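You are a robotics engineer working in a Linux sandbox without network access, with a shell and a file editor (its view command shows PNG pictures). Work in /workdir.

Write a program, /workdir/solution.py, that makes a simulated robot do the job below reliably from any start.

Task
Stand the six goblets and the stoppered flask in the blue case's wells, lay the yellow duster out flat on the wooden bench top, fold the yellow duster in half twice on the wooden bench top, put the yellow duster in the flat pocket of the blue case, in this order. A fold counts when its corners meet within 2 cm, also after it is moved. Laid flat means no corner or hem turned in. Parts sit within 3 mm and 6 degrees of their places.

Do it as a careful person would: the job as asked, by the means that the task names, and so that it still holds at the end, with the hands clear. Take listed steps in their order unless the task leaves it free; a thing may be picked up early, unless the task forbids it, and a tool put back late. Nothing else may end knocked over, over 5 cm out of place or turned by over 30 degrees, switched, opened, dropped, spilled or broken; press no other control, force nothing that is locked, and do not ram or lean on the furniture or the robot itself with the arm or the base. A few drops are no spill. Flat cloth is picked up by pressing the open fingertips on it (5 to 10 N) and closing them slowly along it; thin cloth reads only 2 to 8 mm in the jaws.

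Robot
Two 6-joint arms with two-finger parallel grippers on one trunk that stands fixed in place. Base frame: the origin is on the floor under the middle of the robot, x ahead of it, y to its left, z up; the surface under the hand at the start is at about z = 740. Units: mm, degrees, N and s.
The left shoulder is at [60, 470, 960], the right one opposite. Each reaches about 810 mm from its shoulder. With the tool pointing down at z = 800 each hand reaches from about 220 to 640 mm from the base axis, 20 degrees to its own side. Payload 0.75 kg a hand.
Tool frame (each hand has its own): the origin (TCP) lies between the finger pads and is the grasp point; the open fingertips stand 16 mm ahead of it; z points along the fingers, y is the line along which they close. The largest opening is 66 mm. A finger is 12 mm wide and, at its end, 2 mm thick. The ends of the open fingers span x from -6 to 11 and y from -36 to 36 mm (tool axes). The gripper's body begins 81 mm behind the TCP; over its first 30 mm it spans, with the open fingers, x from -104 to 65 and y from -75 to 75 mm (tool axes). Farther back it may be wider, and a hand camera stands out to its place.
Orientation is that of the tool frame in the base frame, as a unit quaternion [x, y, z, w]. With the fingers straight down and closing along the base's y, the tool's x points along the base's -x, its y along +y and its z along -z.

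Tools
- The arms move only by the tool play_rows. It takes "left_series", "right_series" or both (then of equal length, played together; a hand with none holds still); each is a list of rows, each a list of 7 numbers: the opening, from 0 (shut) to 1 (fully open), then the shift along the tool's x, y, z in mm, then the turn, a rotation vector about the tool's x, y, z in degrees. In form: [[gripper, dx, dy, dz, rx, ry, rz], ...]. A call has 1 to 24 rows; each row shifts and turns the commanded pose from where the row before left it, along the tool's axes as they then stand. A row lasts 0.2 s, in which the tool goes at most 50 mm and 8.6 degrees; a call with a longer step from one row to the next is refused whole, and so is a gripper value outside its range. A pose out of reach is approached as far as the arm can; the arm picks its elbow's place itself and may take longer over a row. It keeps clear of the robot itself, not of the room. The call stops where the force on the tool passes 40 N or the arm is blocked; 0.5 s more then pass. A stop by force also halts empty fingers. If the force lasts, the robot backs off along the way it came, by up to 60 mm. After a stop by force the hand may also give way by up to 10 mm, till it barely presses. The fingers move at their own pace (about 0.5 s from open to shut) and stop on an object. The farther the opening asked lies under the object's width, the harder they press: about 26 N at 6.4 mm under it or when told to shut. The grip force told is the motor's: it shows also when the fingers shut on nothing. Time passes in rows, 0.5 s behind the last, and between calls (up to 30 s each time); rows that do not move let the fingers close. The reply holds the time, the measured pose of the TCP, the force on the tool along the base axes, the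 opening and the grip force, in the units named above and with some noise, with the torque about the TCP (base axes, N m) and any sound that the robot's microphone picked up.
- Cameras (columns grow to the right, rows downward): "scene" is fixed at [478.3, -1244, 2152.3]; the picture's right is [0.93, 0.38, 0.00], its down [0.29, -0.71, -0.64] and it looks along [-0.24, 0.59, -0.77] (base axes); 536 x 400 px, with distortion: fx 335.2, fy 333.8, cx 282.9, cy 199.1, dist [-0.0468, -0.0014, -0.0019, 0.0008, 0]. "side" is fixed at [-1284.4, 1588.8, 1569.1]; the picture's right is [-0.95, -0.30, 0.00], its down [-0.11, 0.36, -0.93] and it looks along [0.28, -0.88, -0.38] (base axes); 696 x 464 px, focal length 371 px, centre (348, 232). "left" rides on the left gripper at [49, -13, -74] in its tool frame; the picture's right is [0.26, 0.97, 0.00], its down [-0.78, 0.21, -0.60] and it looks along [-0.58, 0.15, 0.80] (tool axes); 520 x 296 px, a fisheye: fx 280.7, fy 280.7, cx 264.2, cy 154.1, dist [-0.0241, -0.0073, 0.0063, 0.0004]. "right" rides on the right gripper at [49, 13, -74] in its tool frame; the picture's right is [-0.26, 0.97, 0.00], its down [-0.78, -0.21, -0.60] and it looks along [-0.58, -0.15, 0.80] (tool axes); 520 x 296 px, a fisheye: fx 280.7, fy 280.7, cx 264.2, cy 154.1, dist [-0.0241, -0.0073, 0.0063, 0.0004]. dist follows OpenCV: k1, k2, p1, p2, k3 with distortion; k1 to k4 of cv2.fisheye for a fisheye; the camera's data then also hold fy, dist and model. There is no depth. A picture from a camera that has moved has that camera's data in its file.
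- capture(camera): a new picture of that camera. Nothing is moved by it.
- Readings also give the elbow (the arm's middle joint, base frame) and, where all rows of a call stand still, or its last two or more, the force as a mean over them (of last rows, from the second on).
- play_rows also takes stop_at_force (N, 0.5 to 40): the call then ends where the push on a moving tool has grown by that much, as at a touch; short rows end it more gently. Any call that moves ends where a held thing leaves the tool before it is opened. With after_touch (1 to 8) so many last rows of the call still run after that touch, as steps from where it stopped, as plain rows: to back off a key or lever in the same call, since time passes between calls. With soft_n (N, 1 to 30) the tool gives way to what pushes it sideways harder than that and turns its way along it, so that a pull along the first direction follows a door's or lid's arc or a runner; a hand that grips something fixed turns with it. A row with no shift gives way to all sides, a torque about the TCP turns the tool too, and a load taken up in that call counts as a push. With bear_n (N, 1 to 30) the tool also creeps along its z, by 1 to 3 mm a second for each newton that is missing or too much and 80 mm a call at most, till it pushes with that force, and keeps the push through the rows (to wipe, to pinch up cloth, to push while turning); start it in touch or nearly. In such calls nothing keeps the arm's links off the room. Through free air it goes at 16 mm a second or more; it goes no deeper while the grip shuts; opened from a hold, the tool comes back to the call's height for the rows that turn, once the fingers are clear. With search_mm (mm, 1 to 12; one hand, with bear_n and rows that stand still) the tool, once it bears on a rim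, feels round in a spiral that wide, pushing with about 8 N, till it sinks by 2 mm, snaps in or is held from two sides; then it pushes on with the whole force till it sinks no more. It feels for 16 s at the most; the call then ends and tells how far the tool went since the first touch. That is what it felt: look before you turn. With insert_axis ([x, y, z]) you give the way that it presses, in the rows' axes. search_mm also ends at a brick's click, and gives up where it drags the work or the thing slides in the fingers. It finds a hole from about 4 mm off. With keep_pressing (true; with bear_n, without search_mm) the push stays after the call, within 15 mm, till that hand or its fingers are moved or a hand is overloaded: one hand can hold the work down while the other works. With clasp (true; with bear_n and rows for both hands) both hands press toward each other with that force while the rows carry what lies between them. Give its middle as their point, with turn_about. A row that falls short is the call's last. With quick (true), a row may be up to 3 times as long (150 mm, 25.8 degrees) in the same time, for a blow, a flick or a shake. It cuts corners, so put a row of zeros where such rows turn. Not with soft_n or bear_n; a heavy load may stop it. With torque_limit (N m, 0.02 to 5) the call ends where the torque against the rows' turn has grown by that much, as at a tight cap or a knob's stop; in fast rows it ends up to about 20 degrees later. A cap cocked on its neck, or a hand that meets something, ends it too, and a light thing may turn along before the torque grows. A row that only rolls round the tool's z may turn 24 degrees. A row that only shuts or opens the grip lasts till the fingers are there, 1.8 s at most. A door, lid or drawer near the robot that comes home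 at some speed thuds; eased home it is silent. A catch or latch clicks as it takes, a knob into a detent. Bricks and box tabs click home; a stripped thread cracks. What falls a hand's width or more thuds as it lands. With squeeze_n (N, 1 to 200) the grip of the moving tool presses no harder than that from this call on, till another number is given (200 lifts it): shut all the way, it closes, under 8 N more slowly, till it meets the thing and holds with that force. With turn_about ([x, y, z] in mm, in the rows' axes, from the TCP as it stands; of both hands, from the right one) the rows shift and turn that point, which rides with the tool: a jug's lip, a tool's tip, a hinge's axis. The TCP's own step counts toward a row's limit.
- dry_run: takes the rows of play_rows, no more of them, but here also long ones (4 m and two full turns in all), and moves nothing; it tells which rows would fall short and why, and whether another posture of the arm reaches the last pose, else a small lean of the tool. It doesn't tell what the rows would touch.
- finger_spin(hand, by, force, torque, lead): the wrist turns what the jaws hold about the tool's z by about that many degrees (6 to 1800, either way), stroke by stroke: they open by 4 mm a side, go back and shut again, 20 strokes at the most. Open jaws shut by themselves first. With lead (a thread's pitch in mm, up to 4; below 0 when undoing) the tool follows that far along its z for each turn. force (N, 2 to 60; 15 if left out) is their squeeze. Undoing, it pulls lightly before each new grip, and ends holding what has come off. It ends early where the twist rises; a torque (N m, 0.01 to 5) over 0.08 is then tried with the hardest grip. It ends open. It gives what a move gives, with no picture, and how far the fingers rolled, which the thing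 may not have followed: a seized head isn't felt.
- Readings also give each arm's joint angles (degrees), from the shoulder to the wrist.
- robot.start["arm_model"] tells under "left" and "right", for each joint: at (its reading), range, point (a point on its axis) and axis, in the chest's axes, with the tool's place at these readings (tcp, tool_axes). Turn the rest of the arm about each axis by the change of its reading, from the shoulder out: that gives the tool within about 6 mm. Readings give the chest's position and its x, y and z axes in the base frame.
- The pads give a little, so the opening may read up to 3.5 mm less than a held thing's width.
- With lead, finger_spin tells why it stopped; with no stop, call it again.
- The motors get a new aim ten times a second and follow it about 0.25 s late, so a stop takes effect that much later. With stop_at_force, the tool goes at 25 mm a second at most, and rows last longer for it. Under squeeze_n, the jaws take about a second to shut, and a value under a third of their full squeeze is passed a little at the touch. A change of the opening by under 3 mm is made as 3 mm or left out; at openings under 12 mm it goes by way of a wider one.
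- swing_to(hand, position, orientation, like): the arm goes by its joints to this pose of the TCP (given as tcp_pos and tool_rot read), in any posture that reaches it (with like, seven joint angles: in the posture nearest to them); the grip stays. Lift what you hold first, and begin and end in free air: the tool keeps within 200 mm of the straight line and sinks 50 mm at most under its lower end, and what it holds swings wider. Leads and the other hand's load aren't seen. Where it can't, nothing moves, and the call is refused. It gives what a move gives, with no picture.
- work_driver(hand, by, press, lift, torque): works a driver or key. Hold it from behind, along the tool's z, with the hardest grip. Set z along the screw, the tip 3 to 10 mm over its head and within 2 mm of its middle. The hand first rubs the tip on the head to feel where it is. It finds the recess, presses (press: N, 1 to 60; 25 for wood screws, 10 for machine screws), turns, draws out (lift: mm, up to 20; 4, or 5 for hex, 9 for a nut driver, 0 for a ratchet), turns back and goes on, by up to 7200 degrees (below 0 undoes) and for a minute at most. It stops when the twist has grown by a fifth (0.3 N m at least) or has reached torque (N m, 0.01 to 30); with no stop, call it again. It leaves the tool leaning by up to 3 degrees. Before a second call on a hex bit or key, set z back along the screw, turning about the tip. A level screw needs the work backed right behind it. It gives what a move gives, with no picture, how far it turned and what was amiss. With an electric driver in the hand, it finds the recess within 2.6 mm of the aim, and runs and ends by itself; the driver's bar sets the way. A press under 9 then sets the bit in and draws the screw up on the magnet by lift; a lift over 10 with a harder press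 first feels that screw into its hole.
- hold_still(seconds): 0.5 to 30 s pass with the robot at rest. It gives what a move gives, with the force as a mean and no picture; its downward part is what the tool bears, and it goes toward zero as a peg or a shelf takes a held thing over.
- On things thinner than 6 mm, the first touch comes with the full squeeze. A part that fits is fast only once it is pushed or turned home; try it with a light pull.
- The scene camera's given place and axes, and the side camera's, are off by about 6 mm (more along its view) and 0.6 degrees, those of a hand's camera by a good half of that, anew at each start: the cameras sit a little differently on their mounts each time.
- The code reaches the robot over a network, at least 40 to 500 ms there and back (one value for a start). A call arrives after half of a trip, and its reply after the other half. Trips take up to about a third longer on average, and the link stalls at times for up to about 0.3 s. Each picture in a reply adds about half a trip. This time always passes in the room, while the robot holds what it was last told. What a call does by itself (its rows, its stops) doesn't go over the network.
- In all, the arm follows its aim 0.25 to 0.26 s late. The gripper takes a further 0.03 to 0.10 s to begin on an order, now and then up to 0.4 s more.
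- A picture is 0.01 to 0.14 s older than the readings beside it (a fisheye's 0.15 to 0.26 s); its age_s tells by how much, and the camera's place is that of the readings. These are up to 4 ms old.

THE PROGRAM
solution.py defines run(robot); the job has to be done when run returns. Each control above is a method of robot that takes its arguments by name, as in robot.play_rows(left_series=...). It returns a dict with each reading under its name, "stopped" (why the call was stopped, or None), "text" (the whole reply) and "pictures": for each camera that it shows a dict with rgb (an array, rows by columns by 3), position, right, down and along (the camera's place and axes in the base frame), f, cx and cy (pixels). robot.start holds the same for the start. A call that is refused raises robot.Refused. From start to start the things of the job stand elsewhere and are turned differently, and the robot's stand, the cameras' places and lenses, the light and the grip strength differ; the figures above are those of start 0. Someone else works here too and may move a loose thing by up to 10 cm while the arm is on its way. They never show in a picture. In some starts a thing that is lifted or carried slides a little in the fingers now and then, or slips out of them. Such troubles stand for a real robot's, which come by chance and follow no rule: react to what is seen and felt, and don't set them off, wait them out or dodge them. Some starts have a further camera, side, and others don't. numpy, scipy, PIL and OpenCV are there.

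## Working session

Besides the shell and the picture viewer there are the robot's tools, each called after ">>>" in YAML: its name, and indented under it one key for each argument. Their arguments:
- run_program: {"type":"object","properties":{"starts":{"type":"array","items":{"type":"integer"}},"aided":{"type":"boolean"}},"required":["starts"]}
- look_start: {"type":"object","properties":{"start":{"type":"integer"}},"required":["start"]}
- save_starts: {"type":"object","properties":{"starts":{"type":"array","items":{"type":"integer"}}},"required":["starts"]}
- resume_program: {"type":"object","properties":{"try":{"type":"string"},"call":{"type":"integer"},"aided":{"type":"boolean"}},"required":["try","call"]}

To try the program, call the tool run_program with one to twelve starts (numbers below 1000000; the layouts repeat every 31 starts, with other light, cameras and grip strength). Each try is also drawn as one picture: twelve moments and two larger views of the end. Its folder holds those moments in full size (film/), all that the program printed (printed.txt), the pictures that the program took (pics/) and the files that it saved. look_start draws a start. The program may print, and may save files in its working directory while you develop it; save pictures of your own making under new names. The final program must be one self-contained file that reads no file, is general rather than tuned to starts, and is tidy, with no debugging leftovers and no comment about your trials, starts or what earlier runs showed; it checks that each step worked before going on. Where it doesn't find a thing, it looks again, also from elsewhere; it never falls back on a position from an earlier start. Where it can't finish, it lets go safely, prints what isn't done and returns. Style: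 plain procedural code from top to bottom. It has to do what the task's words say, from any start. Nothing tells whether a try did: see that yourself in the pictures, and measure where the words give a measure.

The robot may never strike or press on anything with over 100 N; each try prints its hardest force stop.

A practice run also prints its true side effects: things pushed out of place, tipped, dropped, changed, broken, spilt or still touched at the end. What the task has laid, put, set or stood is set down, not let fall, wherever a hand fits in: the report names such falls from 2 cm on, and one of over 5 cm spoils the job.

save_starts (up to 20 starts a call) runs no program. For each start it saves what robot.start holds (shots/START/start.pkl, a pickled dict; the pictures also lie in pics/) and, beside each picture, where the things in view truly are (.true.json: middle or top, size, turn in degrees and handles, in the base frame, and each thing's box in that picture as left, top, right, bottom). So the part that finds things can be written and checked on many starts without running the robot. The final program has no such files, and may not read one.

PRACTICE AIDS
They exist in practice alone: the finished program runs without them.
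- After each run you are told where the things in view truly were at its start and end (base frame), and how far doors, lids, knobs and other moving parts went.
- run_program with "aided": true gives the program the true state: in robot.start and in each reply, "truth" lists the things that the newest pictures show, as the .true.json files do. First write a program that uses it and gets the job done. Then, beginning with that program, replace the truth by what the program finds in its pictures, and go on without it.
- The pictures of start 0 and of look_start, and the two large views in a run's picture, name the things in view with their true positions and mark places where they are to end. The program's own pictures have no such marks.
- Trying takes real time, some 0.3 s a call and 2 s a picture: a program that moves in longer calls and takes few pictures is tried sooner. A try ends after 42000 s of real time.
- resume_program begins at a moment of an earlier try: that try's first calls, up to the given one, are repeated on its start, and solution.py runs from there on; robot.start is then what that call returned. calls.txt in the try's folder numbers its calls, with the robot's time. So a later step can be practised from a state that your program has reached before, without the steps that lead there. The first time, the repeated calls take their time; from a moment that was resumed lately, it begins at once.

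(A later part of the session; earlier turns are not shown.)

>>> run_program:
  starts: [2,3,5,9,11,21,6,8,12,15,29,1]
  aided: true

```text
start 2: the program ran to its end; ended at 1421 s after 727 calls; force stops 0; side effects: none; picture: runs/082_start2/film.png
truly, at the start (base frame, mm): small goblet middle [305.0, -217.0, 782.0], turned -112.0 degrees; small goblet middle [479.0, -200.0, 782.0], turned -168.0 degrees; small goblet middle [372.0, -164.0, 782.0], turned -90.0 degrees; small goblet middle [386.0, -233.0, 782.0], turned 71.0 degrees; small goblet middle [505.0, -263.0, 782.0], turned -132.0 degrees; small goblet middle [431.0, -289.0, 782.0], turned -109.0 degrees; engraved flask middle [569.0, -190.0, 805.0], turned -136.0 degrees; flask stopper middle [563.0, -327.0, 751.0], turned -158.0 degrees; yellow duster middle [533.0, 387.0, 755.0], its own corners [[471.0, 319.0, 741.0], [438.0, 377.0, 758.0], [609.0, 474.0, 741.0], [569.0, 309.0, 748.0]], 31% lying open; wooden bench top top [630.0, 110.0, 740.0], turned 90.0 degrees; flat pocket of the blue case top [385.0, -17.0, 756.0], turned 90.0 degrees; goblet set board middle [445.0, -110.0, 753.0], turned -90.0 degrees; blue presentation case middle [445.0, -17.0, 767.0], turned -90.0 degrees
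truly, at the end (base frame, mm): small goblet middle [503.0, -91.0, 798.0], turned -52.0 degrees; small goblet middle [562.0, 53.0, 798.0], turned -60.0 degrees; small goblet middle [504.0, 53.0, 798.0], turned 5.0 degrees; small goblet middle [503.0, -43.0, 798.0], turned 95.0 degrees; small goblet middle [503.0, 5.0, 798.0], turned -72.0 degrees; small goblet middle [559.0, -91.0, 798.0], turned -62.0 degrees; engraved flask middle [561.0, -19.0, 821.0], turned -111.0 degrees; flask stopper middle [562.0, -19.0, 883.0], turned -115.0 degrees; yellow duster middle [382.0, -14.0, 766.0], its own corners [[439.0, 41.0, 758.0], [441.0, 43.0, 767.0], [460.0, 42.0, 767.0], [448.0, 40.0, 775.0]], 23% lying open; wooden bench top top [630.0, 110.0, 740.0], turned 90.0 degrees; flat pocket of the blue case top [382.0, -18.0, 756.0], turned 89.0 degrees; goblet set board middle [445.0, -110.0, 753.0], turned -90.0 degrees
The duster is begun again: its halves came out unequal.
The duster is begun again: the corners do not meet after the first fold.
The duster is begun again: its halves came out unequal.
The job is done.

start 3: the program ran to its end; ended at 536 s after 268 calls; force stops 0; side effects: none; picture: runs/082_start3/film.png
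truly, at the start (base frame, mm): small goblet middle [522.0, -309.0, 782.0], turned 81.0 degrees; small goblet middle [310.0, -241.0, 782.0], turned -147.0 degrees; small goblet middle [375.0, -161.0, 782.0], turned -26.0 degrees; small goblet middle [423.0, -244.0, 782.0], turned -159.0 degrees; small goblet middle [484.0, -172.0, 782.0], turned -30.0 degrees; small goblet middle [450.0, -302.0, 782.0], turned -76.0 degrees; engraved flask middle [555.0, -175.0, 805.0], turned -90.0 degrees; flask stopper middle [511.0, -257.0, 771.0], turned 36.0 degrees; yellow duster middle [518.0, 335.0, 757.0], its own corners [[425.0, 293.0, 741.0], [437.0, 372.0, 741.0], [604.0, 340.0, 741.0], [515.0, 242.0, 741.0]], 29% lying open; wooden bench top top [630.0, 110.0, 740.0], turned 90.0 degrees; flat pocket of the blue case top [384.0, -17.0, 756.0], turned 90.0 degrees; goblet set board middle [445.0, -110.0, 753.0], turned -90.0 degrees; blue presentation case middle [445.0, -17.0, 767.0], turned -90.0 degrees
truly, at the end (base frame, mm): small goblet middle [529.0, -72.0, 792.0], turned 130.0 degrees; small goblet middle [505.0, -41.0, 798.0], turned -75.0 degrees; small goblet middle [506.0, 55.0, 798.0], turned 70.0 degrees; small goblet middle [506.0, 7.0, 798.0], turned -87.0 degrees; small goblet middle [563.0, 54.0, 798.0], turned 78.0 degrees; small goblet middle [563.0, -89.0, 798.0], turned -28.0 degrees; engraved flask middle [563.0, -17.0, 821.0], turned -102.0 degrees; flask stopper middle [563.0, -17.0, 883.0], turned 95.0 degrees; yellow duster middle [518.0, 335.0, 757.0], its own corners [[425.0, 293.0, 741.0], [437.0, 372.0, 741.0], [604.0, 340.0, 741.0], [515.0, 242.0, 741.0]], 29% lying open; wooden bench top top [630.0, 110.0, 740.0], turned 90.0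 degrees; flat pocket of the blue case top [385.0, -17.0, 756.0], turned 90.0 degrees; goblet set board middle [445.0, -110.0, 753.0], turned -90.0 degrees
truly, parts that move: brown carton front bottom flap turns from 90 (shut) to 0 (open) degrees: 0 at the start, 0 to 0 on the way, 0 at the end; brown carton left bottom flap turns from 90 (shut) to 0 (open) degrees: 0 at the start, 0 to 0 on the way, 0 at the end
Stopped, because not all of the goblets, the flask and its stopper could be found and reached. Not done: the goblets and the stoppered flask are not all in their wells; the duster is not folded and in the pocket.

start 5: the program ran to its end; ended at 918 s after 475 calls; force stops 0; side effects: none; picture: runs/082_start5/film.png
truly, at the start (base frame, mm): small goblet middle [320.0, -175.0, 782.0], turned -90.0 degrees; small goblet middle [544.0, -304.0, 782.0], turned 91.0 degrees; small goblet middle [402.0, -183.0, 782.0], turned 148.0 degrees; small goblet middle [356.0, -273.0, 782.0], turned -117.0 degrees; small goblet middle [473.0, -201.0, 782.0], turned 78.0 degrees; small goblet middle [460.0, -260.0, 782.0], turned -90.0 degrees; engraved flask middle [555.0, -175.0, 805.0], turned -90.0 degrees; flask stopper middle [523.0, -251.0, 771.0], turned -90.0 degrees; yellow duster middle [470.0, 350.0, 756.0], its own corners [[368.0, 333.0, 741.0], [398.0, 370.0, 766.0], [571.0, 409.0, 741.0], [481.0, 261.0, 741.0]], 28% lying open; wooden bench top top [630.0, 110.0, 740.0], turned 90.0 degrees; flat pocket of the blue case top [385.0, -17.0, 756.0], turned 90.0 degrees; goblet set board middle [445.0, -110.0, 753.0], turned -90.0 degrees; blue presentation case middle [445.0, -17.0, 767.0], turned -90.0 degrees
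truly, at the end (base frame, mm): small goblet middle [502.0, -92.0, 798.0], turned -127.0 degrees; small goblet middle [503.0, 4.0, 798.0], turned 103.0 degrees; small goblet middle [561.0, 52.0, 798.0], turned -56.0 degrees; small goblet middle [502.0, -44.0, 798.0], turned -141.0 degrees; small goblet middle [503.0, 52.0, 798.0], turned 53.0 degrees; small goblet middle [559.0, -92.0, 798.0], turned -90.0 degrees; engraved flask middle [560.0, -21.0, 821.0], turned -79.0 degrees; flask stopper middle [560.0, -21.0, 882.0], turned -30.0 degrees; yellow duster middle [382.0, -13.0, 761.0], its own corners [[444.0, 47.0, 758.0], [446.0, 47.0, 764.0], [459.0, 47.0, 763.0], [447.0, 47.0, 759.0]], 26% lying open; wooden bench top top [630.0, 110.0, 740.0], turned 90.0 degrees; flat pocket of the blue case top [382.0, -19.0, 756.0], turned 90.0 degrees; goblet set board middle [445.0, -110.0, 753.0], turned -90.0 degrees
The job is done.

start 9: the program ran to its end; ended at 940 s after 459 calls; force stops 0; side effects: none; picture: runs/082_start9/film.png
truly, at the start (base frame, mm): small goblet middle [324.0, -156.0, 782.0], turned 138.0 degrees; small goblet middle [320.0, -260.0, 782.0], turned -90.0 degrees; small goblet middle [405.0, -156.0, 782.0], turned -37.0 degrees; small goblet middle [401.0, -240.0, 782.0], turned -93.0 degrees; small goblet middle [475.0, -166.0, 782.0], turned 5.0 degrees; small goblet middle [460.0, -260.0, 782.0], turned -90.0 degrees; engraved flask middle [555.0, -175.0, 805.0], turned -90.0 degrees; flask stopper middle [559.0, -229.0, 771.0], turned 105.0 degrees; yellow duster middle [578.0, 420.0, 755.0], its own corners [[518.0, 352.0, 741.0], [495.0, 411.0, 768.0], [646.0, 511.0, 741.0], [614.0, 341.0,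 752.0]], 28% lying open; wooden bench top top [630.0, 110.0, 740.0], turned 90.0 degrees; flat pocket of the blue case top [384.0, -17.0, 756.0], turned 90.0 degrees; goblet set board middle [445.0, -110.0, 753.0], turned -90.0 degrees; blue presentation case middle [445.0, -17.0, 767.0], turned -90.0 degrees
truly, at the end (base frame, mm): small goblet middle [503.0, -90.0, 798.0], turned 138.0 degrees; small goblet middle [504.0, -42.0, 798.0], turned -114.0 degrees; small goblet middle [562.0, 53.0, 798.0], turned 83.0 degrees; small goblet middle [561.0, -90.0, 798.0], turned -130.0 degrees; small goblet middle [504.0, 55.0, 798.0], turned 101.0 degrees; small goblet middle [504.0, 6.0, 798.0], turned -19.0 degrees; engraved flask middle [562.0, -18.0, 821.0], turned -90.0 degrees; flask stopper middle [562.0, -18.0, 882.0], turned 74.0 degrees; yellow duster middle [388.0, -15.0, 762.0], its own corners [[448.0, 48.0, 758.0], [451.0, 46.0, 759.0], [456.0, 49.0, 760.0], [449.0, 48.0, 761.0]], 24% lying open; wooden bench top top [630.0, 110.0, 740.0], turned 90.0 degrees; flat pocket of the blue case top [383.0, -17.0, 756.0], turned 89.0 degrees; goblet set board middle [445.0, -110.0, 753.0], turned -90.0 degrees
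The job is done.

start 11: the program ran to its end; ended at 398 s after 256 calls; force stops 0; side effects: none; picture: runs/082_start11/film.png
truly, at the start (base frame, mm): small goblet middle [369.0, -166.0, 782.0], turned 38.0 degrees; small goblet middle [308.0, -244.0, 782.0], turned -18.0 degrees; small goblet middle [430.0, -171.0, 782.0], turned -21.0 degrees; small goblet middle [376.0, -237.0, 782.0], turned -35.0 degrees; small goblet middle [446.0, -283.0, 782.0], turned 16.0 degrees; small goblet middle [453.0, -224.0, 782.0], turned -4.0 degrees; engraved flask middle [535.0, -197.0, 805.0], turned 179.0 degrees; flask stopper middle [560.0, -303.0, 771.0], turned 22.0 degrees; yellow duster middle [557.0, 317.0, 754.0], its own corners [[506.0, 251.0, 741.0], [473.0, 311.0, 758.0], [634.0, 384.0, 741.0], [582.0, 237.0, 741.0]], 27% lying open; wooden bench top top [630.0, 110.0, 740.0], turned 90.0 degrees; flat pocket of the blue case top [385.0, -17.0, 756.0], turned 90.0 degrees; blue presentation case middle [445.0, -17.0, 767.0], turned -90.0 degrees; goblet set board middle [445.0, -110.0, 753.0], turned -90.0 degrees
truly, at the end (base frame, mm): small goblet middle [556.0, 47.0, 798.0], turned 156.0 degrees; small goblet middle [496.0, -48.0, 798.0], turned 6.0 degrees; small goblet middle [497.0, 48.0, 798.0], turned 62.0 degrees; small goblet middle [554.0, -97.0, 798.0], turned 1.0 degrees; small goblet middle [497.0, 0.0, 798.0], turned 99.0 degrees; small goblet middle [497.0, -159.0, 769.0], turned 0.0 degrees; engraved flask middle [554.0, -26.0, 821.0], turned -167.0 degrees; flask stopper middle [554.0, -26.0, 883.0], turned 0.0 degrees; yellow duster middle [557.0, 317.0, 754.0], its own corners [[506.0, 251.0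, 741.0], [473.0, 311.0, 758.0], [634.0, 384.0, 741.0], [582.0, 237.0, 741.0]], 27% lying open; wooden bench top top [630.0, 110.0, 740.0], turned 90.0 degrees; flat pocket of the blue case top [376.0, -23.0, 756.0], turned 89.0 degrees; goblet set board middle [445.0, -110.0, 753.0], turned -90.0 degrees
Stopped, because not all of the goblets, the flask and its stopper could be found and reached. Not done: the goblets and the stoppered flask are not all in their wells; the duster is not folded and in the pocket.

start 21: the program ran to its end; ended at 1557 s after 805 calls; force stops 1, the hardest at 40 N; side effects: none; picture: runs/082_start21/film.png
truly, at the start (base frame, mm): small goblet middle [302.0, -167.0, 782.0], turned 94.0 degrees; small goblet middle [319.0, -225.0, 782.0], turned -11.0 degrees; small goblet middle [388.0, -154.0, 782.0], turned 66.0 degrees; small goblet middle [390.0, -260.0, 782.0], turned -90.0 degrees; small goblet middle [583.0, -307.0, 782.0], turned -63.0 degrees; small goblet middle [497.0, -281.0, 782.0], turned 28.0 degrees; engraved flask middle [555.0, -175.0, 805.0], turned -90.0 degrees; flask stopper middle [588.0, -232.0, 771.0], turned 105.0 degrees; yellow duster middle [498.0, 394.0, 755.0], its own corners [[390.0, 423.0, 741.0], [434.0, 452.0, 762.0], [612.0, 403.0, 741.0], [463.0, 330.0, 744.0]], 29% lying open; wooden bench top top [630.0, 110.0, 740.0], turned 90.0 degrees; flat pocket of the blue case top [385.0, -17.0, 756.0], turned 90.0 degrees; goblet set board middle [445.0, -110.0, 753.0], turned -90.0 degrees; blue presentation case middle [445.0, -17.0, 767.0], turned -90.0 degrees
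truly, at the end (base frame, mm): small goblet middle [504.0, -89.0, 798.0], turned 47.0 degrees; small goblet middle [504.0, -41.0, 798.0], turned -46.0 degrees; small goblet middle [563.0, 55.0, 798.0], turned -18.0 degrees; small goblet middle [562.0, -89.0, 798.0], turned -42.0 degrees; small goblet middle [505.0, 55.0, 798.0], turned -76.0 degrees; small goblet middle [504.0, 6.0, 798.0], turned 16.0 degrees; engraved flask middle [562.0, -18.0, 821.0], turned -79.0 degrees; flask stopper middle [562.0, -18.0, 884.0], turned 94.0 degrees; yellow duster middle [391.0, -15.0, 765.0], its own corners [[456.0, 45.0, 758.0], [454.0, 45.0, 757.0], [445.0, 51.0, 762.0], [449.0, 52.0, 759.0]], 24% lying open; wooden bench top top [630.0, 110.0, 740.0], turned 90.0 degrees; flat pocket of the blue case top [384.0, -17.0, 756.0], turned 90.0 degrees; goblet set board middle [445.0, -110.0, 753.0], turned -90.0 degrees
The duster is begun again: its halves came out unequal.
The job is done.

start 6: the program ran to its end; ended at 2106 s after 968 calls; force stops 0; side effects: duster is still touched; picture: runs/082_start6/film.png
truly, at the start (base frame, mm): small goblet middle [305.0, -215.0, 782.0], turned 35.0 degrees; small goblet middle [434.0, -258.0, 782.0], turned 167.0 degrees; small goblet middle [382.0, -232.0, 782.0], turned -2.0 degrees; small goblet middle [370.0, -295.0, 782.0], turned 82.0 degrees; small goblet middle [491.0, -251.0, 782.0], turned -58.0 degrees; small goblet middle [464.0, -328.0, 782.0], turned 11.0 degrees; engraved flask middle [555.0, -225.0, 805.0], turned -90.0 degrees; flask stopper middle [519.0, -349.0, 771.0], turned 167.0 degrees; yellow duster middle [561.0, 275.0, 756.0], its own corners [[465.0, 251.0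, 741.0], [500.0, 303.0, 767.0], [662.0, 293.0, 741.0], [559.0, 191.0, 741.0]], 26% lying open; wooden bench top top [630.0, 60.0, 740.0], turned 90.0 degrees; flat pocket of the blue case top [385.0, -67.0, 756.0], turned 90.0 degrees; blue presentation case middle [445.0, -67.0, 767.0], turned -90.0 degrees; goblet set board middle [445.0, -160.0, 753.0], turned -90.0 degrees
truly, at the end (base frame, mm): small goblet middle [502.0, -93.0, 798.0], turned 60.0 degrees; small goblet middle [502.0, -45.0, 798.0], turned -146.0 degrees; small goblet middle [559.0, -141.0, 798.0], turned -2.0 degrees; small goblet middle [502.0, -142.0, 798.0], turned 38.0 degrees; small goblet middle [560.0, 3.0, 798.0], turned -4.0 degrees; small goblet middle [502.0, 2.0, 798.0], turned 82.0 degrees; engraved flask middle [560.0, -69.0, 821.0], turned -70.0 degrees; flask stopper middle [559.0, -69.0, 882.0], turned -145.0 degrees; yellow duster middle [388.0, 3.0, 1277.0], its own corners [[356.0, -36.0, 1409.0], [419.0, -34.0, 1232.0], [388.0, 37.0, 1098.0], [343.0, 22.0, 1227.0]], 8% lying open; wooden bench top top [630.0, 60.0, 740.0], turned 90.0 degrees; flat pocket of the blue case top [381.0, -69.0, 756.0], turned 90.0 degrees
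truly, parts that move: brown carton left bottom flap turns from 90 (shut) to 0 (open) degrees: 0 at the start, 0 to 0 on the way, 0 at the end
The duster is begun again: the hanging duster's lowest corner was missed.
The duster is begun again: no two neighbouring corners were found.
The duster is begun again: no two neighbouring corners were found.
k")
                      ^^^^^^^^^^^^^^^^^^^^^^^^^^^^^^
SystemError: dev clock

start 8: the program ran to its end; ended at 959 s after 463 calls; force stops 0; side effects: none; picture: runs/082_start8/film.png
truly, at the start (base frame, mm): small goblet middle [339.0, -281.0, 782.0], turned -104.0 degrees; small goblet middle [439.0, -267.0, 782.0], turned 98.0 degrees; small goblet middle [390.0, -225.0, 782.0], turned -90.0 degrees; small goblet middle [380.0, -353.0, 782.0], turned 66.0 degrees; small goblet middle [535.0, -351.0, 782.0], turned 87.0 degrees; small goblet middle [459.0, -333.0, 782.0], turned -134.0 degrees; engraved flask middle [583.0, -266.0, 805.0], turned -72.0 degrees; flask stopper middle [513.0, -280.0, 771.0], turned -83.0 degrees; yellow duster middle [564.0, 308.0, 757.0], its own corners [[491.0, 228.0, 741.0], [487.0, 311.0, 756.0], [638.0, 367.0, 741.0], [566.0, 220.0, 742.0]], 30% lying open; wooden bench top top [630.0, 60.0, 740.0], turned 90.0 degrees; flat pocket of the blue case top [385.0, -67.0, 756.0], turned 90.0 degrees; blue presentation case middle [445.0, -67.0, 767.0], turned -90.0 degrees; goblet set board middle [445.0, -160.0, 753.0], turned -90.0 degrees
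truly, at the end (base frame, mm): small goblet middle [499.0, -97.0, 798.0], turned -75.0 degrees; small goblet middle [499.0, -49.0, 798.0], turned 133.0 degrees; small goblet middle [557.0, -1.0, 798.0], turned 17.0 degrees; small goblet middle [498.0, -145.0, 798.0], turned 161.0 degrees; small goblet middle [499.0, -1.0, 798.0], turned 98.0 degrees; small goblet middle [555.0, -145.0, 798.0], turned -123.0 degrees; engraved flask middle [557.0, -74.0, 821.0], turned -25.0 degrees; flask stopper middle [557.0, -74.0, 882.0], turned -38.0 degrees; yellow duster middle [385.0, -70.0, 766.0], its own corners [[448.0, -7.0, 763.0], [450.0, -10.0, 761.0], [445.0, -7.0, 757.0], [439.0, -8.0, 764.0]], 22% lying open; wooden bench top top [630.0, 60.0, 740.0], turned 90.0 degrees; flat pocket of the blue case top [378.0, -72.0, 756.0], turned 90.0 degrees; goblet set board middle [445.0, -160.0, 753.0], turned -90.0 degrees
The job is done.

start 12: the program ran to its end; ended at 951 s after 516 calls; force stops 0; side effects: none; picture: runs/082_start12/film.png
truly, at the start (base frame, mm): small goblet middle [320.0, -225.0, 782.0], turned -90.0 degrees; small goblet middle [314.0, -284.0, 782.0], turned -177.0 degrees; small goblet middle [374.0, -218.0, 782.0], turned 35.0 degrees; small goblet middle [392.0, -348.0, 782.0], turned 82.0 degrees; small goblet middle [484.0, -228.0, 782.0], turned -36.0 degrees; small goblet middle [466.0, -341.0, 782.0], turned -54.0 degrees; engraved flask middle [555.0, -225.0, 805.0], turned -90.0 degrees; flask stopper middle [544.0, -357.0, 771.0], turned -87.0 degrees; yellow duster middle [559.0, 341.0, 758.0], its own corners [[478.0, 286.0, 741.0], [483.0, 362.0, 757.0], [650.0, 388.0, 741.0], [559.0, 255.0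, 746.0]], 25% lying open; wooden bench top top [630.0, 60.0, 740.0], turned 90.0 degrees; flat pocket of the blue case top [384.0, -67.0, 756.0], turned 90.0 degrees; goblet set board middle [445.0, -160.0, 753.0], turned -90.0 degrees; blue presentation case middle [445.0, -67.0, 767.0], turned -90.0 degrees
truly, at the end (base frame, mm): small goblet middle [499.0, -95.0, 798.0], turned -65.0 degrees; small goblet middle [557.0, -142.0, 798.0], turned 146.0 degrees; small goblet middle [500.0, 1.0, 798.0], turned 95.0 degrees; small goblet middle [500.0, -142.0, 798.0], turned 71.0 degrees; small goblet middle [558.0, 2.0, 798.0], turned 24.0 degrees; small goblet middle [500.0, -46.0, 798.0], turned -6.0 degrees; engraved flask middle [558.0, -70.0, 821.0], turned -76.0 degrees; flask stopper middle [558.0, -70.0, 882.0], turned -88.0 degrees; yellow duster middle [374.0, -71.0, 761.0], its own corners [[447.0, -10.0, 759.0], [444.0, -12.0, 761.0], [444.0, -21.0, 761.0], [441.0, -13.0, 758.0]], 26% lying open; wooden bench top top [630.0, 60.0, 740.0], turned 90.0 degrees; flat pocket of the blue case top [379.0, -70.0, 756.0], turned 90.0 degrees; goblet set board middle [445.0, -160.0, 753.0], turned -90.0 degrees
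The job is done.

start 15: the program ran to its end; ended at 1073 s after 489 calls; force stops 0; side effects: none; picture: runs/082_start15/film.png
truly, at the start (base frame, mm): small goblet middle [320.0, -225.0, 782.0], turned -90.0 degrees; small goblet middle [307.0, -334.0, 782.0], turned 110.0 degrees; small goblet middle [385.0, -349.0, 782.0], turned -12.0 degrees; small goblet middle [390.0, -290.0, 782.0], turned 109.0 degrees; small goblet middle [460.0, -225.0, 782.0], turned -90.0 degrees; small goblet middle [491.0, -297.0, 782.0], turned -100.0 degrees; engraved flask middle [570.0, -255.0, 805.0], turned -171.0 degrees; flask stopper middle [411.0, -242.0, 771.0], turned -89.0 degrees; yellow duster middle [502.0, 283.0, 756.0], its own corners [[403.0, 269.0, 741.0], [422.0, 329.0, 762.0], [608.0, 297.0, 741.0], [502.0, 189.0, 745.0]], 30% lying open; wooden bench top top [630.0, 60.0, 740.0], turned 90.0 degrees; flat pocket of the blue case top [385.0, -67.0, 756.0], turned 90.0 degrees; goblet set board middle [445.0, -160.0, 753.0], turned -90.0 degrees; blue presentation case middle [445.0, -67.0, 767.0], turned -90.0 degrees; goblet set leaflet middle [780.0, -151.0, 873.0], turned -96.0 degrees
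truly, at the end (base frame, mm): small goblet middle [667.0, -166.0, 756.0], turned -180.0 degrees; small goblet middle [577.0, -23.0, 798.0], turned 39.0 degrees; small goblet middle [666.0, -37.0, 788.0], turned 41.0 degrees; small goblet middle [547.0, 15.0, 798.0], turned 158.0 degrees; small goblet middle [564.0, 88.0, 798.0], turned -101.0 degrees; small goblet middle [518.0, 53.0, 798.0], turned -81.0 degrees; engraved flask middle [608.0, 31.0, 821.0], turned 128.0 degrees; flask stopper middle [607.0, 31.0, 883.0], turned 173.0 degrees; yellow duster middle [502.0, 283.0, 756.0], its own corners [[403.0, 269.0, 741.0], [422.0, 329.0, 762.0], [608.0, 297.0, 741.0], [502.0, 189.0, 745.0]], 30% lying open; wooden bench top top [630.0, 60.0, 740.0], turned 90.0 degrees; flat pocket of the blue case top [468.0, -79.0, 756.0], turned 128.0 degrees; goblet set board middle [445.0, -160.0, 753.0], turned -90.0 degrees
Stopped, because not all of the goblets, the flask and its stopper could be found and reached. Not done: the goblets and the stoppered flask are not all in their wells; the duster is not folded and in the pocket.

start 29: the program ran to its end; ended at 2105 s after 1095 calls; force stops 0; side effects: duster is still touched; picture: runs/082_start29/film.png
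truly, at the start (base frame, mm): small goblet middle [444.0, -371.0, 782.0], turned -146.0 degrees; small goblet middle [320.0, -360.0, 782.0], turned -90.0 degrees; small goblet middle [390.0, -275.0, 782.0], turned -90.0 degrees; small goblet middle [390.0, -360.0, 782.0], turned -90.0 degrees; small goblet middle [464.0, -313.0, 782.0], turned -161.0 degrees; small goblet middle [538.0, -408.0, 782.0], turned -102.0 degrees; engraved flask middle [555.0, -275.0, 805.0], turned -90.0 degrees; flask stopper middle [337.0, -308.0, 771.0], turned 47.0 degrees; yellow duster middle [576.0, 250.0, 758.0], its own corners [[505.0, 234.0, 741.0], [520.0, 301.0, 759.0], [687.0, 251.0, 741.0], [605.0, 169.0, 741.0]], 24% lying open; wooden bench top top [630.0, 10.0, 740.0], turned 90.0 degrees; flat pocket of the blue case top [384.0, -117.0, 756.0], turned 90.0 degrees; goblet set board middle [445.0, -210.0, 753.0], turned -90.0 degrees; blue presentation case middle [445.0, -117.0, 767.0], turned -90.0 degrees; goblet set leaflet middle [768.0, -192.0, 873.0], turned -90.0 degrees
truly, at the end (base frame, mm): small goblet middle [558.0, -194.0, 798.0], turned -134.0 degrees; small goblet middle [501.0, -193.0, 798.0], turned 3.0 degrees; small goblet middle [501.0, -97.0, 798.0], turned -66.0 degrees; small goblet middle [501.0, -145.0, 798.0], turned -43.0 degrees; small goblet middle [558.0, -49.0, 798.0], turned 175.0 degrees; small goblet middle [501.0, -49.0, 798.0], turned -67.0 degrees; engraved flask middle [559.0, -121.0, 821.0], turned -76.0 degrees; yellow duster middle [421.0, 179.0, 751.0], its own corners [[496.0, 346.0, 742.0], [278.0, 193.0, 745.0], [416.0, -13.0, 801.0], [367.0, 243.0, 741.0]], 53% lying open; wooden bench top top [630.0, 10.0,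 740.0], turned 90.0 degrees; flat pocket of the blue case top [380.0, -121.0, 756.0], turned 90.0 degrees; blue presentation case middle [440.0, -121.0, 767.0], turned -90.0 degrees; goblet set board middle [445.0, -210.0, 753.0], turned -90.0 degrees; goblet set leaflet middle [768.0, -192.0, 873.0], turned -90.0 degrees
The duster is begun again: no two neighbouring corners were found.
The duster is begun again: no two neighbouring corners were found.
The duster is begun again: no two neighbouring corners were found.
k")
                      ^^^^^^^^^^^^^^^^^^^^^^^^^^^^^^
SystemError: dev clock

start 1: the program ran to its end; ended at 781 s after 436 calls; force stops 0; side effects: none; picture: runs/082_start1/film.png
truly, at the start (base frame, mm): small goblet middle [306.0, -279.0, 782.0], turned 85.0 degrees; small goblet middle [332.0, -335.0, 782.0], turned 36.0 degrees; small goblet middle [401.0, -325.0, 782.0], turned -32.0 degrees; small goblet middle [515.0, -308.0, 782.0], turned -166.0 degrees; small goblet middle [401.0, -255.0, 782.0], turned -5.0 degrees; small goblet middle [467.0, -230.0, 782.0], turned 77.0 degrees; engraved flask middle [555.0, -225.0, 805.0], turned -90.0 degrees; flask stopper middle [560.0, -310.0, 773.0], turned -90.0 degrees; yellow duster middle [497.0, 329.0, 756.0], its own corners [[417.0, 279.0, 741.0], [420.0, 354.0, 750.0], [600.0, 387.0, 741.0], [507.0, 237.0, 747.0]], 28% lying open; wooden bench top top [630.0, 60.0, 740.0], turned 90.0 degrees; flat pocket of the blue case top [384.0, -67.0, 756.0], turned 90.0 degrees; goblet set board middle [445.0, -160.0, 753.0], turned -90.0 degrees; blue presentation case middle [445.0, -67.0, 767.0], turned -90.0 degrees
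truly, at the end (base frame, mm): small goblet middle [498.0, -144.0, 798.0], turned 49.0 degrees; small goblet middle [499.0, -97.0, 798.0], turned 36.0 degrees; small goblet middle [556.0, -145.0, 798.0], turned -20.0 degrees; small goblet middle [499.0, -1.0, 798.0], turned -106.0 degrees; small goblet middle [499.0, -49.0, 798.0], turned 19.0 degrees; small goblet middle [557.0, -1.0, 798.0], turned 17.0 degrees; engraved flask middle [556.0, -73.0, 821.0], turned -72.0 degrees; flask stopper middle [557.0, -73.0, 883.0], turned -78.0 degrees; yellow duster middle [378.0, -72.0, 764.0], its own corners [[435.0, -12.0, 758.0], [438.0, -10.0, 758.0], [447.0, -9.0, 758.0], [436.0, -9.0, 763.0]], 23% lying open; wooden bench top top [630.0, 60.0, 740.0], turned 90.0 degrees; flat pocket of the blue case top [378.0, -72.0, 756.0], turned 90.0 degrees; goblet set board middle [445.0, -160.0, 753.0], turned -90.0 degrees
The job is done.
```

```bash
cd /workdir
cat ls.sh; cat src/h_set.py
```

```text
#!/bin/bash
# compact log of the set phase: places on one line
./lg.sh $1 400 | grep -v "goblet \[.*\] \[\|flask \[.*\] \[\|False\|travel at\|\] case [0-9]\|resting" | awk '/ place /{sub(/^\[[^]]*\] place /,""); sub(/\[.*\]/,"/"); gsub(/ /,""); p=p" "$0; next} {if(p!=""){print "  P"p; p=""} print}' | grep -v "\] at \[\| side " | cut -c1-${2:-170}


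# ---------------------------------------------------------------- moving the goblets, the flask and its stopper

# For each kind: heights at which it is held, the point of the fingers that holds it, the opening before and after.
HOLDS = dict(goblet=((47, 52), (3, 0, 0), 54, 42), flask=((104,), (3, 0, 2), 50, 38), stopper=((20.5,), (4, 0, 11), 42, 32))
RODS = dict(goblet=[(0, 60, 17)], flask=[(0, 66, 25.5), (66, 107, 12.5)], stopper=[(0, 24, 11), (24, 39, 6)])
# A thing's way down to its place: aside, above, lean. The low edge of its foot enters a well first and finds the wall.
STRAIGHT = [(0, height, 0) for height in (26, 20, 15, 11, 8, 5, 2, 0, -2)]
WAYS_IN = dict(
    goblet=[(4.5, 30, 16), (4.5, 23, 16), (4.5, 17, 16), (4.5, 13, 16), (4.5, 10.5, 16), (3, 9.5, 16), (1, 8.5, 16),
            (-1, 7, 16), (-1.5, 5, 13), (-1, 3, 9), (-0.5, 1.5, 5), (0, -0.5, 2), (0, -2, 0)],
    flask=[(4, 30, 9), (4, 23, 9), (4, 17, 9), (4, 13, 9), (4, 10.5, 9), (2.5, 9.5, 9), (1, 9, 9),
           (-0.5, 8, 8), (-1.5, 6.5, 6), (-1, 4.5, 3), (-0.5, 2, 1), (0, 0, 0), (0, -2, 0)],
    stopper=STRAIGHT)
ANY_TURN = range(-180, 180, 12)


def rods_of(things):
    return [(carry(thing["T"], a * UP), carry(thing["T"], b * UP), radius)
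            for thing in things for a, b, radius in RODS[thing["kind"]]]


def rods_about(things, but=None):
    """What stands in the way: the stopper's block and these things."""
    block = carry(WORLD["board"], [*BLOCK, BOARD])
    return [(block, block + 14 * UP, 19)] + rods_of([thing for thing in things if thing is not but])


def is_upright(T):
    return T[2, 2] > 0.9


def tidied(T):
    """The same pose of a thing; if it lies, with its y axis level."""
    return T if is_upright(T) else pose(T[:3, 3], turn(2, heading(T[:3, 2])) @ turn(1, np.degrees(np.arccos(T[2, 2]))))


def skin(kind):
    """Points on a thing, in its own frame."""
    ring = np.array([toward(a) for a in range(0, 360, 30)])
    return np.vstack([h * UP + r * ring for h, r, _ in SHAPES[kind][1::2]])


def room_for(points, rods):
    return min(rod_distance(points, *rod).min() for rod in rods)


def grips_on(thing):
    """Ways to hold a thing: poses of the tool in its frame."""
    heights, pad = HOLDS[thing["kind"]][:2]
    angles = [(0, tilt) for tilt in range(0, 51, 5)]
    if not is_upright(thing["T"]):
        pad = np.maximum(pad, (0, 0, 6))
        angles = [(yaw, tilt) for yaw in (0, 180) for tilt in range(-130, 131, 5)
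                  if (thing["T"][:3, :3] @ aimed(yaw, tilt))[2, 2] < -0.6]
    return [pose(height * UP - aimed(*both) @ pad, aimed(*both)) for height in heights for both in angles]


def backed_off(T):
    """The pose from which the hand looks at what it is about to take at T."""
    return shifted(T, 22 * UP - 38 * T[:3, 2])


def ease(T):
    """From 0 down: how much the right arm is cramped, stretched or twisted at T."""
    if not reachable("right", T):
        return -np.inf
    q = true_joints("right", T, USUAL)
    wrist = T[:3, 3] - LINKS[5, 2] * T[:3, 2] - shoulder("right")
    limits = max(250 - length(wrist[:2]), 0) / 15 + max(44 - q[2], 0) / 2 + max(30 - q[4], 0) / 4
    return -limits - abs(q[3]) / 60 - abs(q[5]) / 60


def best_turn(T, grip, turns, width, rods):
    """For a thing at T that may be turned on the spot: the merit of the best pose of the tool, and that pose."""
    best = (-np.inf, None)
    for angle in turns:
        at = nudged(T, np.r_[0, 0, 0, angle * (T[:3, 2] if is_upright(T) else UP)]) @ grip
        poses = backed_off(at), shifted(at, 35 * UP), shifted(at, 5 * toward(bearing("right", at[:3, 3])) - 4 * UP)
        if ease(at) + 12 > best[0] and all(reachable("right", P) for P in poses):
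            room = clearance("right", at, width, rods)
            if room > 2 and min(clearance("right", P, width, rods) for P in poses[:2]) > 3:
                tried = sum(length(gap(at, P)) < 25 for P in WORLD["in vain"])
                best = max(best, (min(room, 12) + ease(at) - 6 * tried, at), key=lambda entry: entry[0])
    return best


def plan_transfer(candidates, goal, things):
    """Which of these things to bring to the goal, and how: (thing, grip, tool's pose to take it, its pose at the goal)."""
    best, placings = (-np.inf, None), {}
    for thing in candidates:
        _, _, before, after = HOLDS[thing["kind"]]
        rods = rods_about(things, thing)
        if room_for(carry(goal, skin(thing["kind"]))[-24:], rods) < 0:
            continue
        for grip in grips_on(thing):
            if grip.tobytes() not in placings:
                placings[grip.tobytes()] = best_turn(goal, grip, ANY_TURN, after, rods)
            merit, leave = placings[grip.tobytes()]
            merit -= 5 * (1 + grip[2, 2]) + length((thing["T"] - goal)[:2, 3]) / 200 + 20 * (thing["share"] < 0.5)
            if merit + 12 > best[0]:
                more, at = best_turn(thing["T"], grip, ANY_TURN if is_upright(thing["T"]) else [0], before, rods)
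                if merit + more > best[0]:
                    best = (merit + more, (thing, grip, at, leave @ inverse(grip)))
    dev_print("plan", round(best[0], 1), best[1] and [best[1][0]["kind"]] + [(T[:3, 3].round(), round(heading(T[:2, 1]) - 90), round(np.degrees(np.arccos(-T[2, 2])))) for T in (best[1][2], best[1][3] @ best[1][1])])  #DEV
    return best[1]


def free_places(kind, things):
    """Poses on free felt for a thing that needs another grip: standing, then lying level on either side."""
    spots = carry(WORLD["board"], level_grid(-90, 100, -260, -160, BOARD, 30.0).reshape(-1, 3))
    rods = rods_about(things)
    spots = sorted(spots, key=lambda spot: -min(room_for(spot[None] + 10 * UP, rods), 90) + 0.1 * abs(spot[0] - 450))[:3]
    lying = [pose(spot + RADIUS[kind] * UP, turn(1, 90) @ turn(2, roll)) @ pose(-HEIGHT[kind] / 2 * UP)
             for spot in spots for roll in (0, 180)]
    return [pose(spot) for spot in spots] + lying


def next_job(things):
    """The next transfer, with the place that it fills, if any, and the other things; None if there is none."""
    home = {thing["place"]: thing["T"] for thing in things if thing.get("home")}
    goals = [(kind, well, well_pose(well)) for kind, well in PLACES if well not in home]
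    if FLASK_WELL in home and "mouth" not in home:
        goals.append(("stopper", "mouth", pose(carry(home[FLASK_WELL], PLUGGED[:3, 3]))))
    for kind, place, goal in goals:
        loose = [dict(thing, T=tidied(thing["T"])) for thing in things if thing["kind"] == kind and not thing.get("home")]
        scene = loose + [thing for thing in things if thing["kind"] != kind or thing.get("home")]
        lying = [thing for thing in loose if not is_upright(thing["T"])]
        for candidates, T, filled in [(loose, goal, place)] + [(lying, T, None) for T in free_places(kind, things)]:
            plan = plan_transfer(candidates, T, scene) if candidates else None
            if plan:
                return (*plan, filled, [thing for thing in scene if thing is not plan[0]])
    return None


def travel(T, rods, load=None):
    """Bring the right hand to T: up, across and down, as low as it and its load stay clear."""
    anchor("right")
    start, width = tool("right"), max(ARM["right"]["width"], ARM["right"]["grip"])
    goal = true_joints("right", T, USUAL)

    def room(q):
        P = true_tool("right", q)
        points = carry(P, np.vstack([FINGERTIP] + ([] if load is None else [load])))
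        return min(clearance("right", P, width, rods), case_distance(points).min(), points[:, 2].min() - BENCH,
                   room_for(points, rods))

    if goal is None:
        raise Trouble("a pose of the right hand is out of its reach")
    first_room, last_room = (min(room(q) - 2, 1) for q in (ARM["right"]["q"], goal))
    for height in min(start[2, 3], T[2, 3]) + np.array([0, 20, 35, 50, 65, 80, 100, 125, 150, 180, 220]):
        first, last = (raised("right", P, height - P[2, 3]) if height > P[2, 3] else P for P in (start, T))
        up = joint_path("right", line(start, first, 16))
        down = joint_path("right", [T] + line(T, last, 16), goal)
        if up is None or down is None:
            continue
        across = joint_path("right", line(first, last, 26), up[-1])
        if across is None or np.abs(across[-1] - down[-1]).max() > 1:
            across = joint_line("right", down[-1], up[-1])
        if all(room(q) > least for path, least in ((up[-1:] + across, 7), (up[1:], first_room), (down[2:], last_room))
               for q in path):
            dev_print("travel at", round(height), "rows", len(up), len(across), len(down))  #DEV
            return follow({"right": up * (first is not start) + across + down[-2::-1] * (last is not T)}, rest=1)
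    raise Trouble("the right hand finds no clear way")


# Where to look: the frame and the spot in it, the camera's heading and its distance.
SET_VIEWS = [("case", 120, 30, 20, 350), ("case", 90, 30, 55, 340), ("board", -30, -290, 30, 370), ("board", 0, -180, -25, 370)]
MORE_VIEWS = [("board", 170, -330, 0, 330), ("board", -120, -340, -30, 330), ("board", -140, -170, 60, 330),
              ("case", -70, 20, 45, 330), ("board", 170, -130, 25, 300)]


def survey_set(spots=SET_VIEWS):
    """Look over case and board; returns the things found."""
    views = []
    for frame, x, y, yaw, distance in spots:
        spot = carry(WORLD[frame], [x, y, RIM])
        poses = [viewing_pose("right", spot, yaw, tilt, distance) for tilt in range(-15, 45, 5)]
        T = next((T for T in poses if ease(T) > -4), poses[-1])
        ARM["right"]["grip"] = FULL
        if views:
            go("right", T, rest=2)
        else:
            travel(T, WORLD.get("rods") or rods_about([]))
        views.append(snap("right"))
        views[-1]["tag"] = "set"  #DEV
        if len(views) == 1:
            refind_case(views[0])
        else:
            follow_case(views[-1], 0.3)
    things = find_set(views)
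    WORLD["rods"] = rods_about(things)
    for view in views: view["things"] = things  #DEV
    return things


def look_closely(thing, at, others):
    """Look at a thing from just before the pose `at`; returns its pose, or None if it is not there."""
    kind = thing["kind"]
    ARM["right"]["grip"] = HOLDS[kind][2]
    travel(backed_off(at), rods_about(others + [thing]))
    play({"right": still_rows("right", 1)})
    view = snap("right")
    eye = view["T"][:3, 3]
    leave_out([view], [other for other in others if length(other["T"][:3, 3] - eye) < length(thing["T"][:3, 3] - eye)])
    T, share = fit_thing([view], kind, thing["T"], (5, 5, 1, 0.5, 0.5, 0.5) if is_upright(thing["T"]) else LOOSE, 6.0)
    if kind == "stopper" and "place" not in thing or not is_upright(thing["T"]):
        anew = fit_resting([view], kind, carry(thing["T"], (19 if kind == "stopper" else 8) * UP), 7.0)
        T, share = max((T, share + 0.08), anew, key=lambda fit: fit[1])
    if "place" in thing:
        T, share = max((T, share), fit_thing([view], kind, thing["T"], (4, 4, 3, 8, 8, 1), 6.0), key=lambda fit: fit[1])
    dev_print("take", kind, T is not None and gap(T, thing["T"]).round(1), round(share, 2)); view["things"] = [dict(kind=kind, T=T)] * (T is not None); view["tag"] = "take"  #DEV
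    return tidied(T) if share > 0.4 else None


def take(kind, T, at, planned):
    """Close the fingers at `at` on the thing at T; returns the pose of the tool in its frame, or None."""
    why = move("right", at, speed=12, rest=1)
    if length(gap(tool("right"), at)[:3]) > 1.5 and not why:
        why = move("right", at, rest=1)
    dev_print(" at", gap(tool("right"), at).round(1))  #DEV
    if why or length(gap(tool("right"), at)[:3]) > 5:
        return None
    held = inverse(tool("right")) @ T
    held[1, 3] -= carry(held, HOLDS[kind][0][0] * UP)[1]
    set_grip("right", 0)
    dev_print(" shut", ARM["right"]["width"], gap(tool("right"), at).round(1))  #DEV
    grip = inverse(held)
    return pose([0, 0, 0], turn(2, heading(planned[:2, 1]) - heading(grip[:2, 1]))) @ grip if holding() else None


def holding():
    return ARM["right"]["width"] > 12


def see_held(load, others):
    """Look at the held thing and note how it lies in the fingers now; returns the picture."""
    view, kind = snap("right"), load["kind"]
    hand, pad = view["T"] @ inverse(mount("right")), pose(HOLDS[kind][1])
    held = hand @ inverse(load["grip"])

    def fit(guess, spread):
        T, share = fit_thing([view], kind, guess, spread, 5.0)
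        return T, share * min(len(edges_in_view(view, kind, T)[0]) / len(edges_in_view(view, kind, held)[0]), 1)

    T, share = fit(held, (2, 2, 3, 4, 4, 1))
    if share < 0.4:
        slid = max((fit(hand @ pad @ pose([0, 0, 0], turn(1, angle)) @ inverse(load["grip"] @ pad) @ pose(down * UP),
                        (3, 3, 3, 5, 5, 1)) for angle in range(-30, 31, 10) for down in (-6, 0, 6)), key=lambda found: found[1])
        T, share = slid if slid[1] > max(share + 0.15, 0.42) else (T if share > 0.33 else held, share)
    dev_print("held", gap(T, held).round(1), round(share, 2)); view["things"] = [dict(kind=kind, T=T)]; view["tag"] = "held"  #DEV
    load["grip"] = inverse(T) @ hand
    leave_out([view], [dict(kind=kind, T=T)])
    view["hidden"] = thing_shadow(view, others + [dict(kind=kind, T=T)]) | finger_shadow(view)
    return view


def way_down(goal, grip, way, side):
    """The tool's poses that lead a held thing to its goal, leaning toward `side` on the way."""
    return [pose(goal[:3, 3] - aside * toward(side) + height * UP, spin(lean * toward(side + 90)) @ goal[:3, :3]) @ grip
            for aside, height, lean in way]


def best_side(kind, goal, grip, way, rods):
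    """The side toward which a thing leans best; if all is equal, toward the camera."""
    def merit(side):
        poses = way_down(goal, grip, way, side)[:8:3]
        room = min(min(clearance("right", P, HOLDS[kind][3] - 8, rods), room_for(carry(P @ inverse(grip), skin(kind)), rods))
                   for P in poses)
        return min(room, 10) + min(ease(P) for P in poses) + 2 * toward(side) @ (goal @ grip)[:3, 0]
    return max(range(0, 360, 15), key=merit)


def goal_in_view(view, goal, others):
    """Where a goal in a well or in the flask's mouth lies for the arm, as a picture from above it shows."""
    if goal[2, 3] > RIM:
        flask = next(other["T"] for other in others if other["kind"] == "flask")
        T, share = fit_thing([view], "flask", flask, (2, 2, 1, 0.5, 0.5, 0.5), 4.0)
        dev_print(" flask", gap(T, flask).round(1), round(share, 2)); view["things"].append(dict(kind="flask", T=T))  #DEV
        return carry(T, PLUGGED[:3, 3]) if share > 0.3 else goal[:3, 3]
    modelled, case = view["T"], WORLD["case"]
    follow_case(view, 1.0)
    goal[:] = WORLD["case"] @ inverse(case) @ goal
    return carry(modelled @ inverse(view["T"]), goal[:3, 3])


def press_down(T):
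    """Press the right hand down toward T, harder step by step, and keep it from wandering aside meanwhile."""
    arm = ARM["right"]
    aim = joints_for("right", arm["command"], arm["q"])
    for _ in range(10):
        here, places, axes = chain("right", arm["q"])
        above = tool("right")[2, 3] - T[2, 3]
        level = true_joints("right", shifted(T, above * UP), arm["q"])
        if arm["force"][2] > 25 or above < -3 and arm["force"][2] > 18 or level is None:
            break
        levers = np.cross(axes, here[:3, 3] - places)[:, 2] / 1000
        aim = aim + 0.7 * (level - arm["q"]) - 4 * np.degrees(levers / STIFFNESS)
        rows = rows_between(arm["command"], chain("right", aim)[0], arm["grip"])
        arm["command"] = chain("right", aim)[0]
        if play({"right": rows + still_rows("right", 2)}):
            return
        dev_press(T, aim)  #DEV
    arm["command"], pressing = chain("right", arm["q"])[0], arm["command"]
    play({"right": rows_between(pressing, arm["command"], arm["grip"])})


def bring_over(load, goal, way, rods):
    """Carry the held thing to where its way down begins; returns the side toward which it leans."""
    side = best_side(load["kind"], goal, load["grip"], way, rods)
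    travel(way_down(goal, load["grip"], way, side)[0], rods, carry(inverse(load["grip"]), skin(load["kind"])))
    return side


def put_down(load, goal, place, others):
    """Bring the held thing to its goal and let go of it there; it stays in the hand if it will not go down."""
    kind, rods = load["kind"], rods_about(others)
    way = WAYS_IN[kind] if place else STRAIGHT
    side = bring_over(load, goal, way, rods)
    for along, across in ((0, 0), (0, 0), (-1.5, 0), (0, 2), (0, -2), (2, 0)):
        if not holding():
            return
        grip, view = load["grip"], see_held(load, others)
        spot = goal_in_view(view, goal, others) if place else goal[:3, 3]
        poses = way_down(pose(spot + turn(2, side) @ [along, across, 0], goal[:3, :3]), load["grip"], way, side)
        if length(gap(grip, load["grip"])[3:]) > 8 or joint_path("right", poses) is None:
            _, leave = best_turn(goal, load["grip"], ANY_TURN, HOLDS[kind][3], rods)
            if leave is None:
                return
            goal = leave @ inverse(load["grip"])
            side = bring_over(load, goal, way, rods)
            continue
        dev_print(" side", side, "aim", (spot - goal[:3, 3]).round(1), along, across)  #DEV
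        why = trace("right", poses, rest=1)
        above = (tool("right") @ inverse(load["grip"]))[2, 3] - spot[2]
        dev_print(" down", ((tool("right") @ inverse(load["grip"]))[:3, 3] - spot) @ turn(2, side), ARM["right"]["force"], ARM["right"]["width"])  #DEV
        if above < (8 if place == "mouth" else 3.5) and not why:
            if place == "mouth":
                press_down(shifted(poses[-1], 2 * UP))
            WORLD["seated"] += [place] * holding()
            WORLD["rods"] = rods + rods_of([dict(kind=kind, T=goal)])
            load.clear()
            set_grip("right", HOLDS[kind][3])
            return
        if why:
            move("right", raised("right", tool("right"), 12))
            anchor("right")
        move("right", poses[0], speed=8, rest=1)
        if above > 15:
            return


def set_aside(load, others):
    """Put a held thing that did not go into its place down on free felt, standing or else lying."""
    for spot in free_places(load["kind"], others):
        _, leave = best_turn(spot, load["grip"], ANY_TURN, HOLDS[load["kind"]][3], rods_about(others))
        if leave is not None:
            return put_down(load, leave @ inverse(load["grip"]), None, others)


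def back_off():
    """Draw the right hand out from what it has put down or missed."""
    T = tool("right")
    move("right", backed_off(T) if reachable("right", backed_off(T)) else raised("right", T, 50), speed=14)


def transfer(thing, planned, at, goal, place, others):
    """Take a thing and put it down at its goal. Returns the things anew if it lay otherwise than planned."""
    kind, load = thing["kind"], {}
    T = look_closely(thing, at, others)
    if T is None:
        WORLD["misses"].append(middle_of(kind, thing["T"]))
        return None
    if T[:3, 2] @ thing["T"][:3, 2] < 0.97:
        return others + [dict(thing, T=T, share=1.0)]
    WORLD["seated"] = [filled for filled in WORLD["seated"] if filled not in (place, thing.get("place"))]
    grip = take(kind, T, shifted(at, T[:3, 3] - thing["T"][:3, 3]) if is_upright(T) else T @ planned, planned)
    if grip is not None:
        load.update(kind=kind, grip=grip)
        try:
            put_down(load, goal, place, others)
        except Trouble as trouble:
            dev_print("trouble", trouble)  #DEV
            print("The %s did not go into its place: %s." % (kind, trouble))
        if load and holding():
            WORLD["in vain"].append(goal @ planned)
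            set_aside(load, others)
        if load and holding():
            raise Trouble("the %s in the right hand cannot be put down" % kind)
    if grip is None or load:
        set_grip("right", HOLDS[kind][2])
    back_off()
    return None


def stand_set():
    """Stand the goblets and the flask in their wells and the stopper in the flask."""
    things, searches = survey_set(), 0
    for _ in range(32):
        dev_mark("set%d" % _)  #DEV
        if sum(bool(thing.get("home")) for thing in things) == len(PLACES) + 1:
            dev_print("SET DONE")  #DEV
            return
        job = next_job(things)
        if job is None:
            searches += 1
            if searches > 3:
                break
            things = survey_set(SET_VIEWS + MORE_VIEWS[::(-1) ** searches])
            continue
        try:
            things = transfer(*job) or survey_set()
        except Trouble as trouble:
            dev_print("trouble", trouble)  #DEV
            if ARM["right"]["grip"] == 0 and holding():
                raise
            things = survey_set()
        WORLD["in vain"].append(job[2])
    raise Trouble("not all of the goblets, the flask and its stopper could be found and reached")
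```

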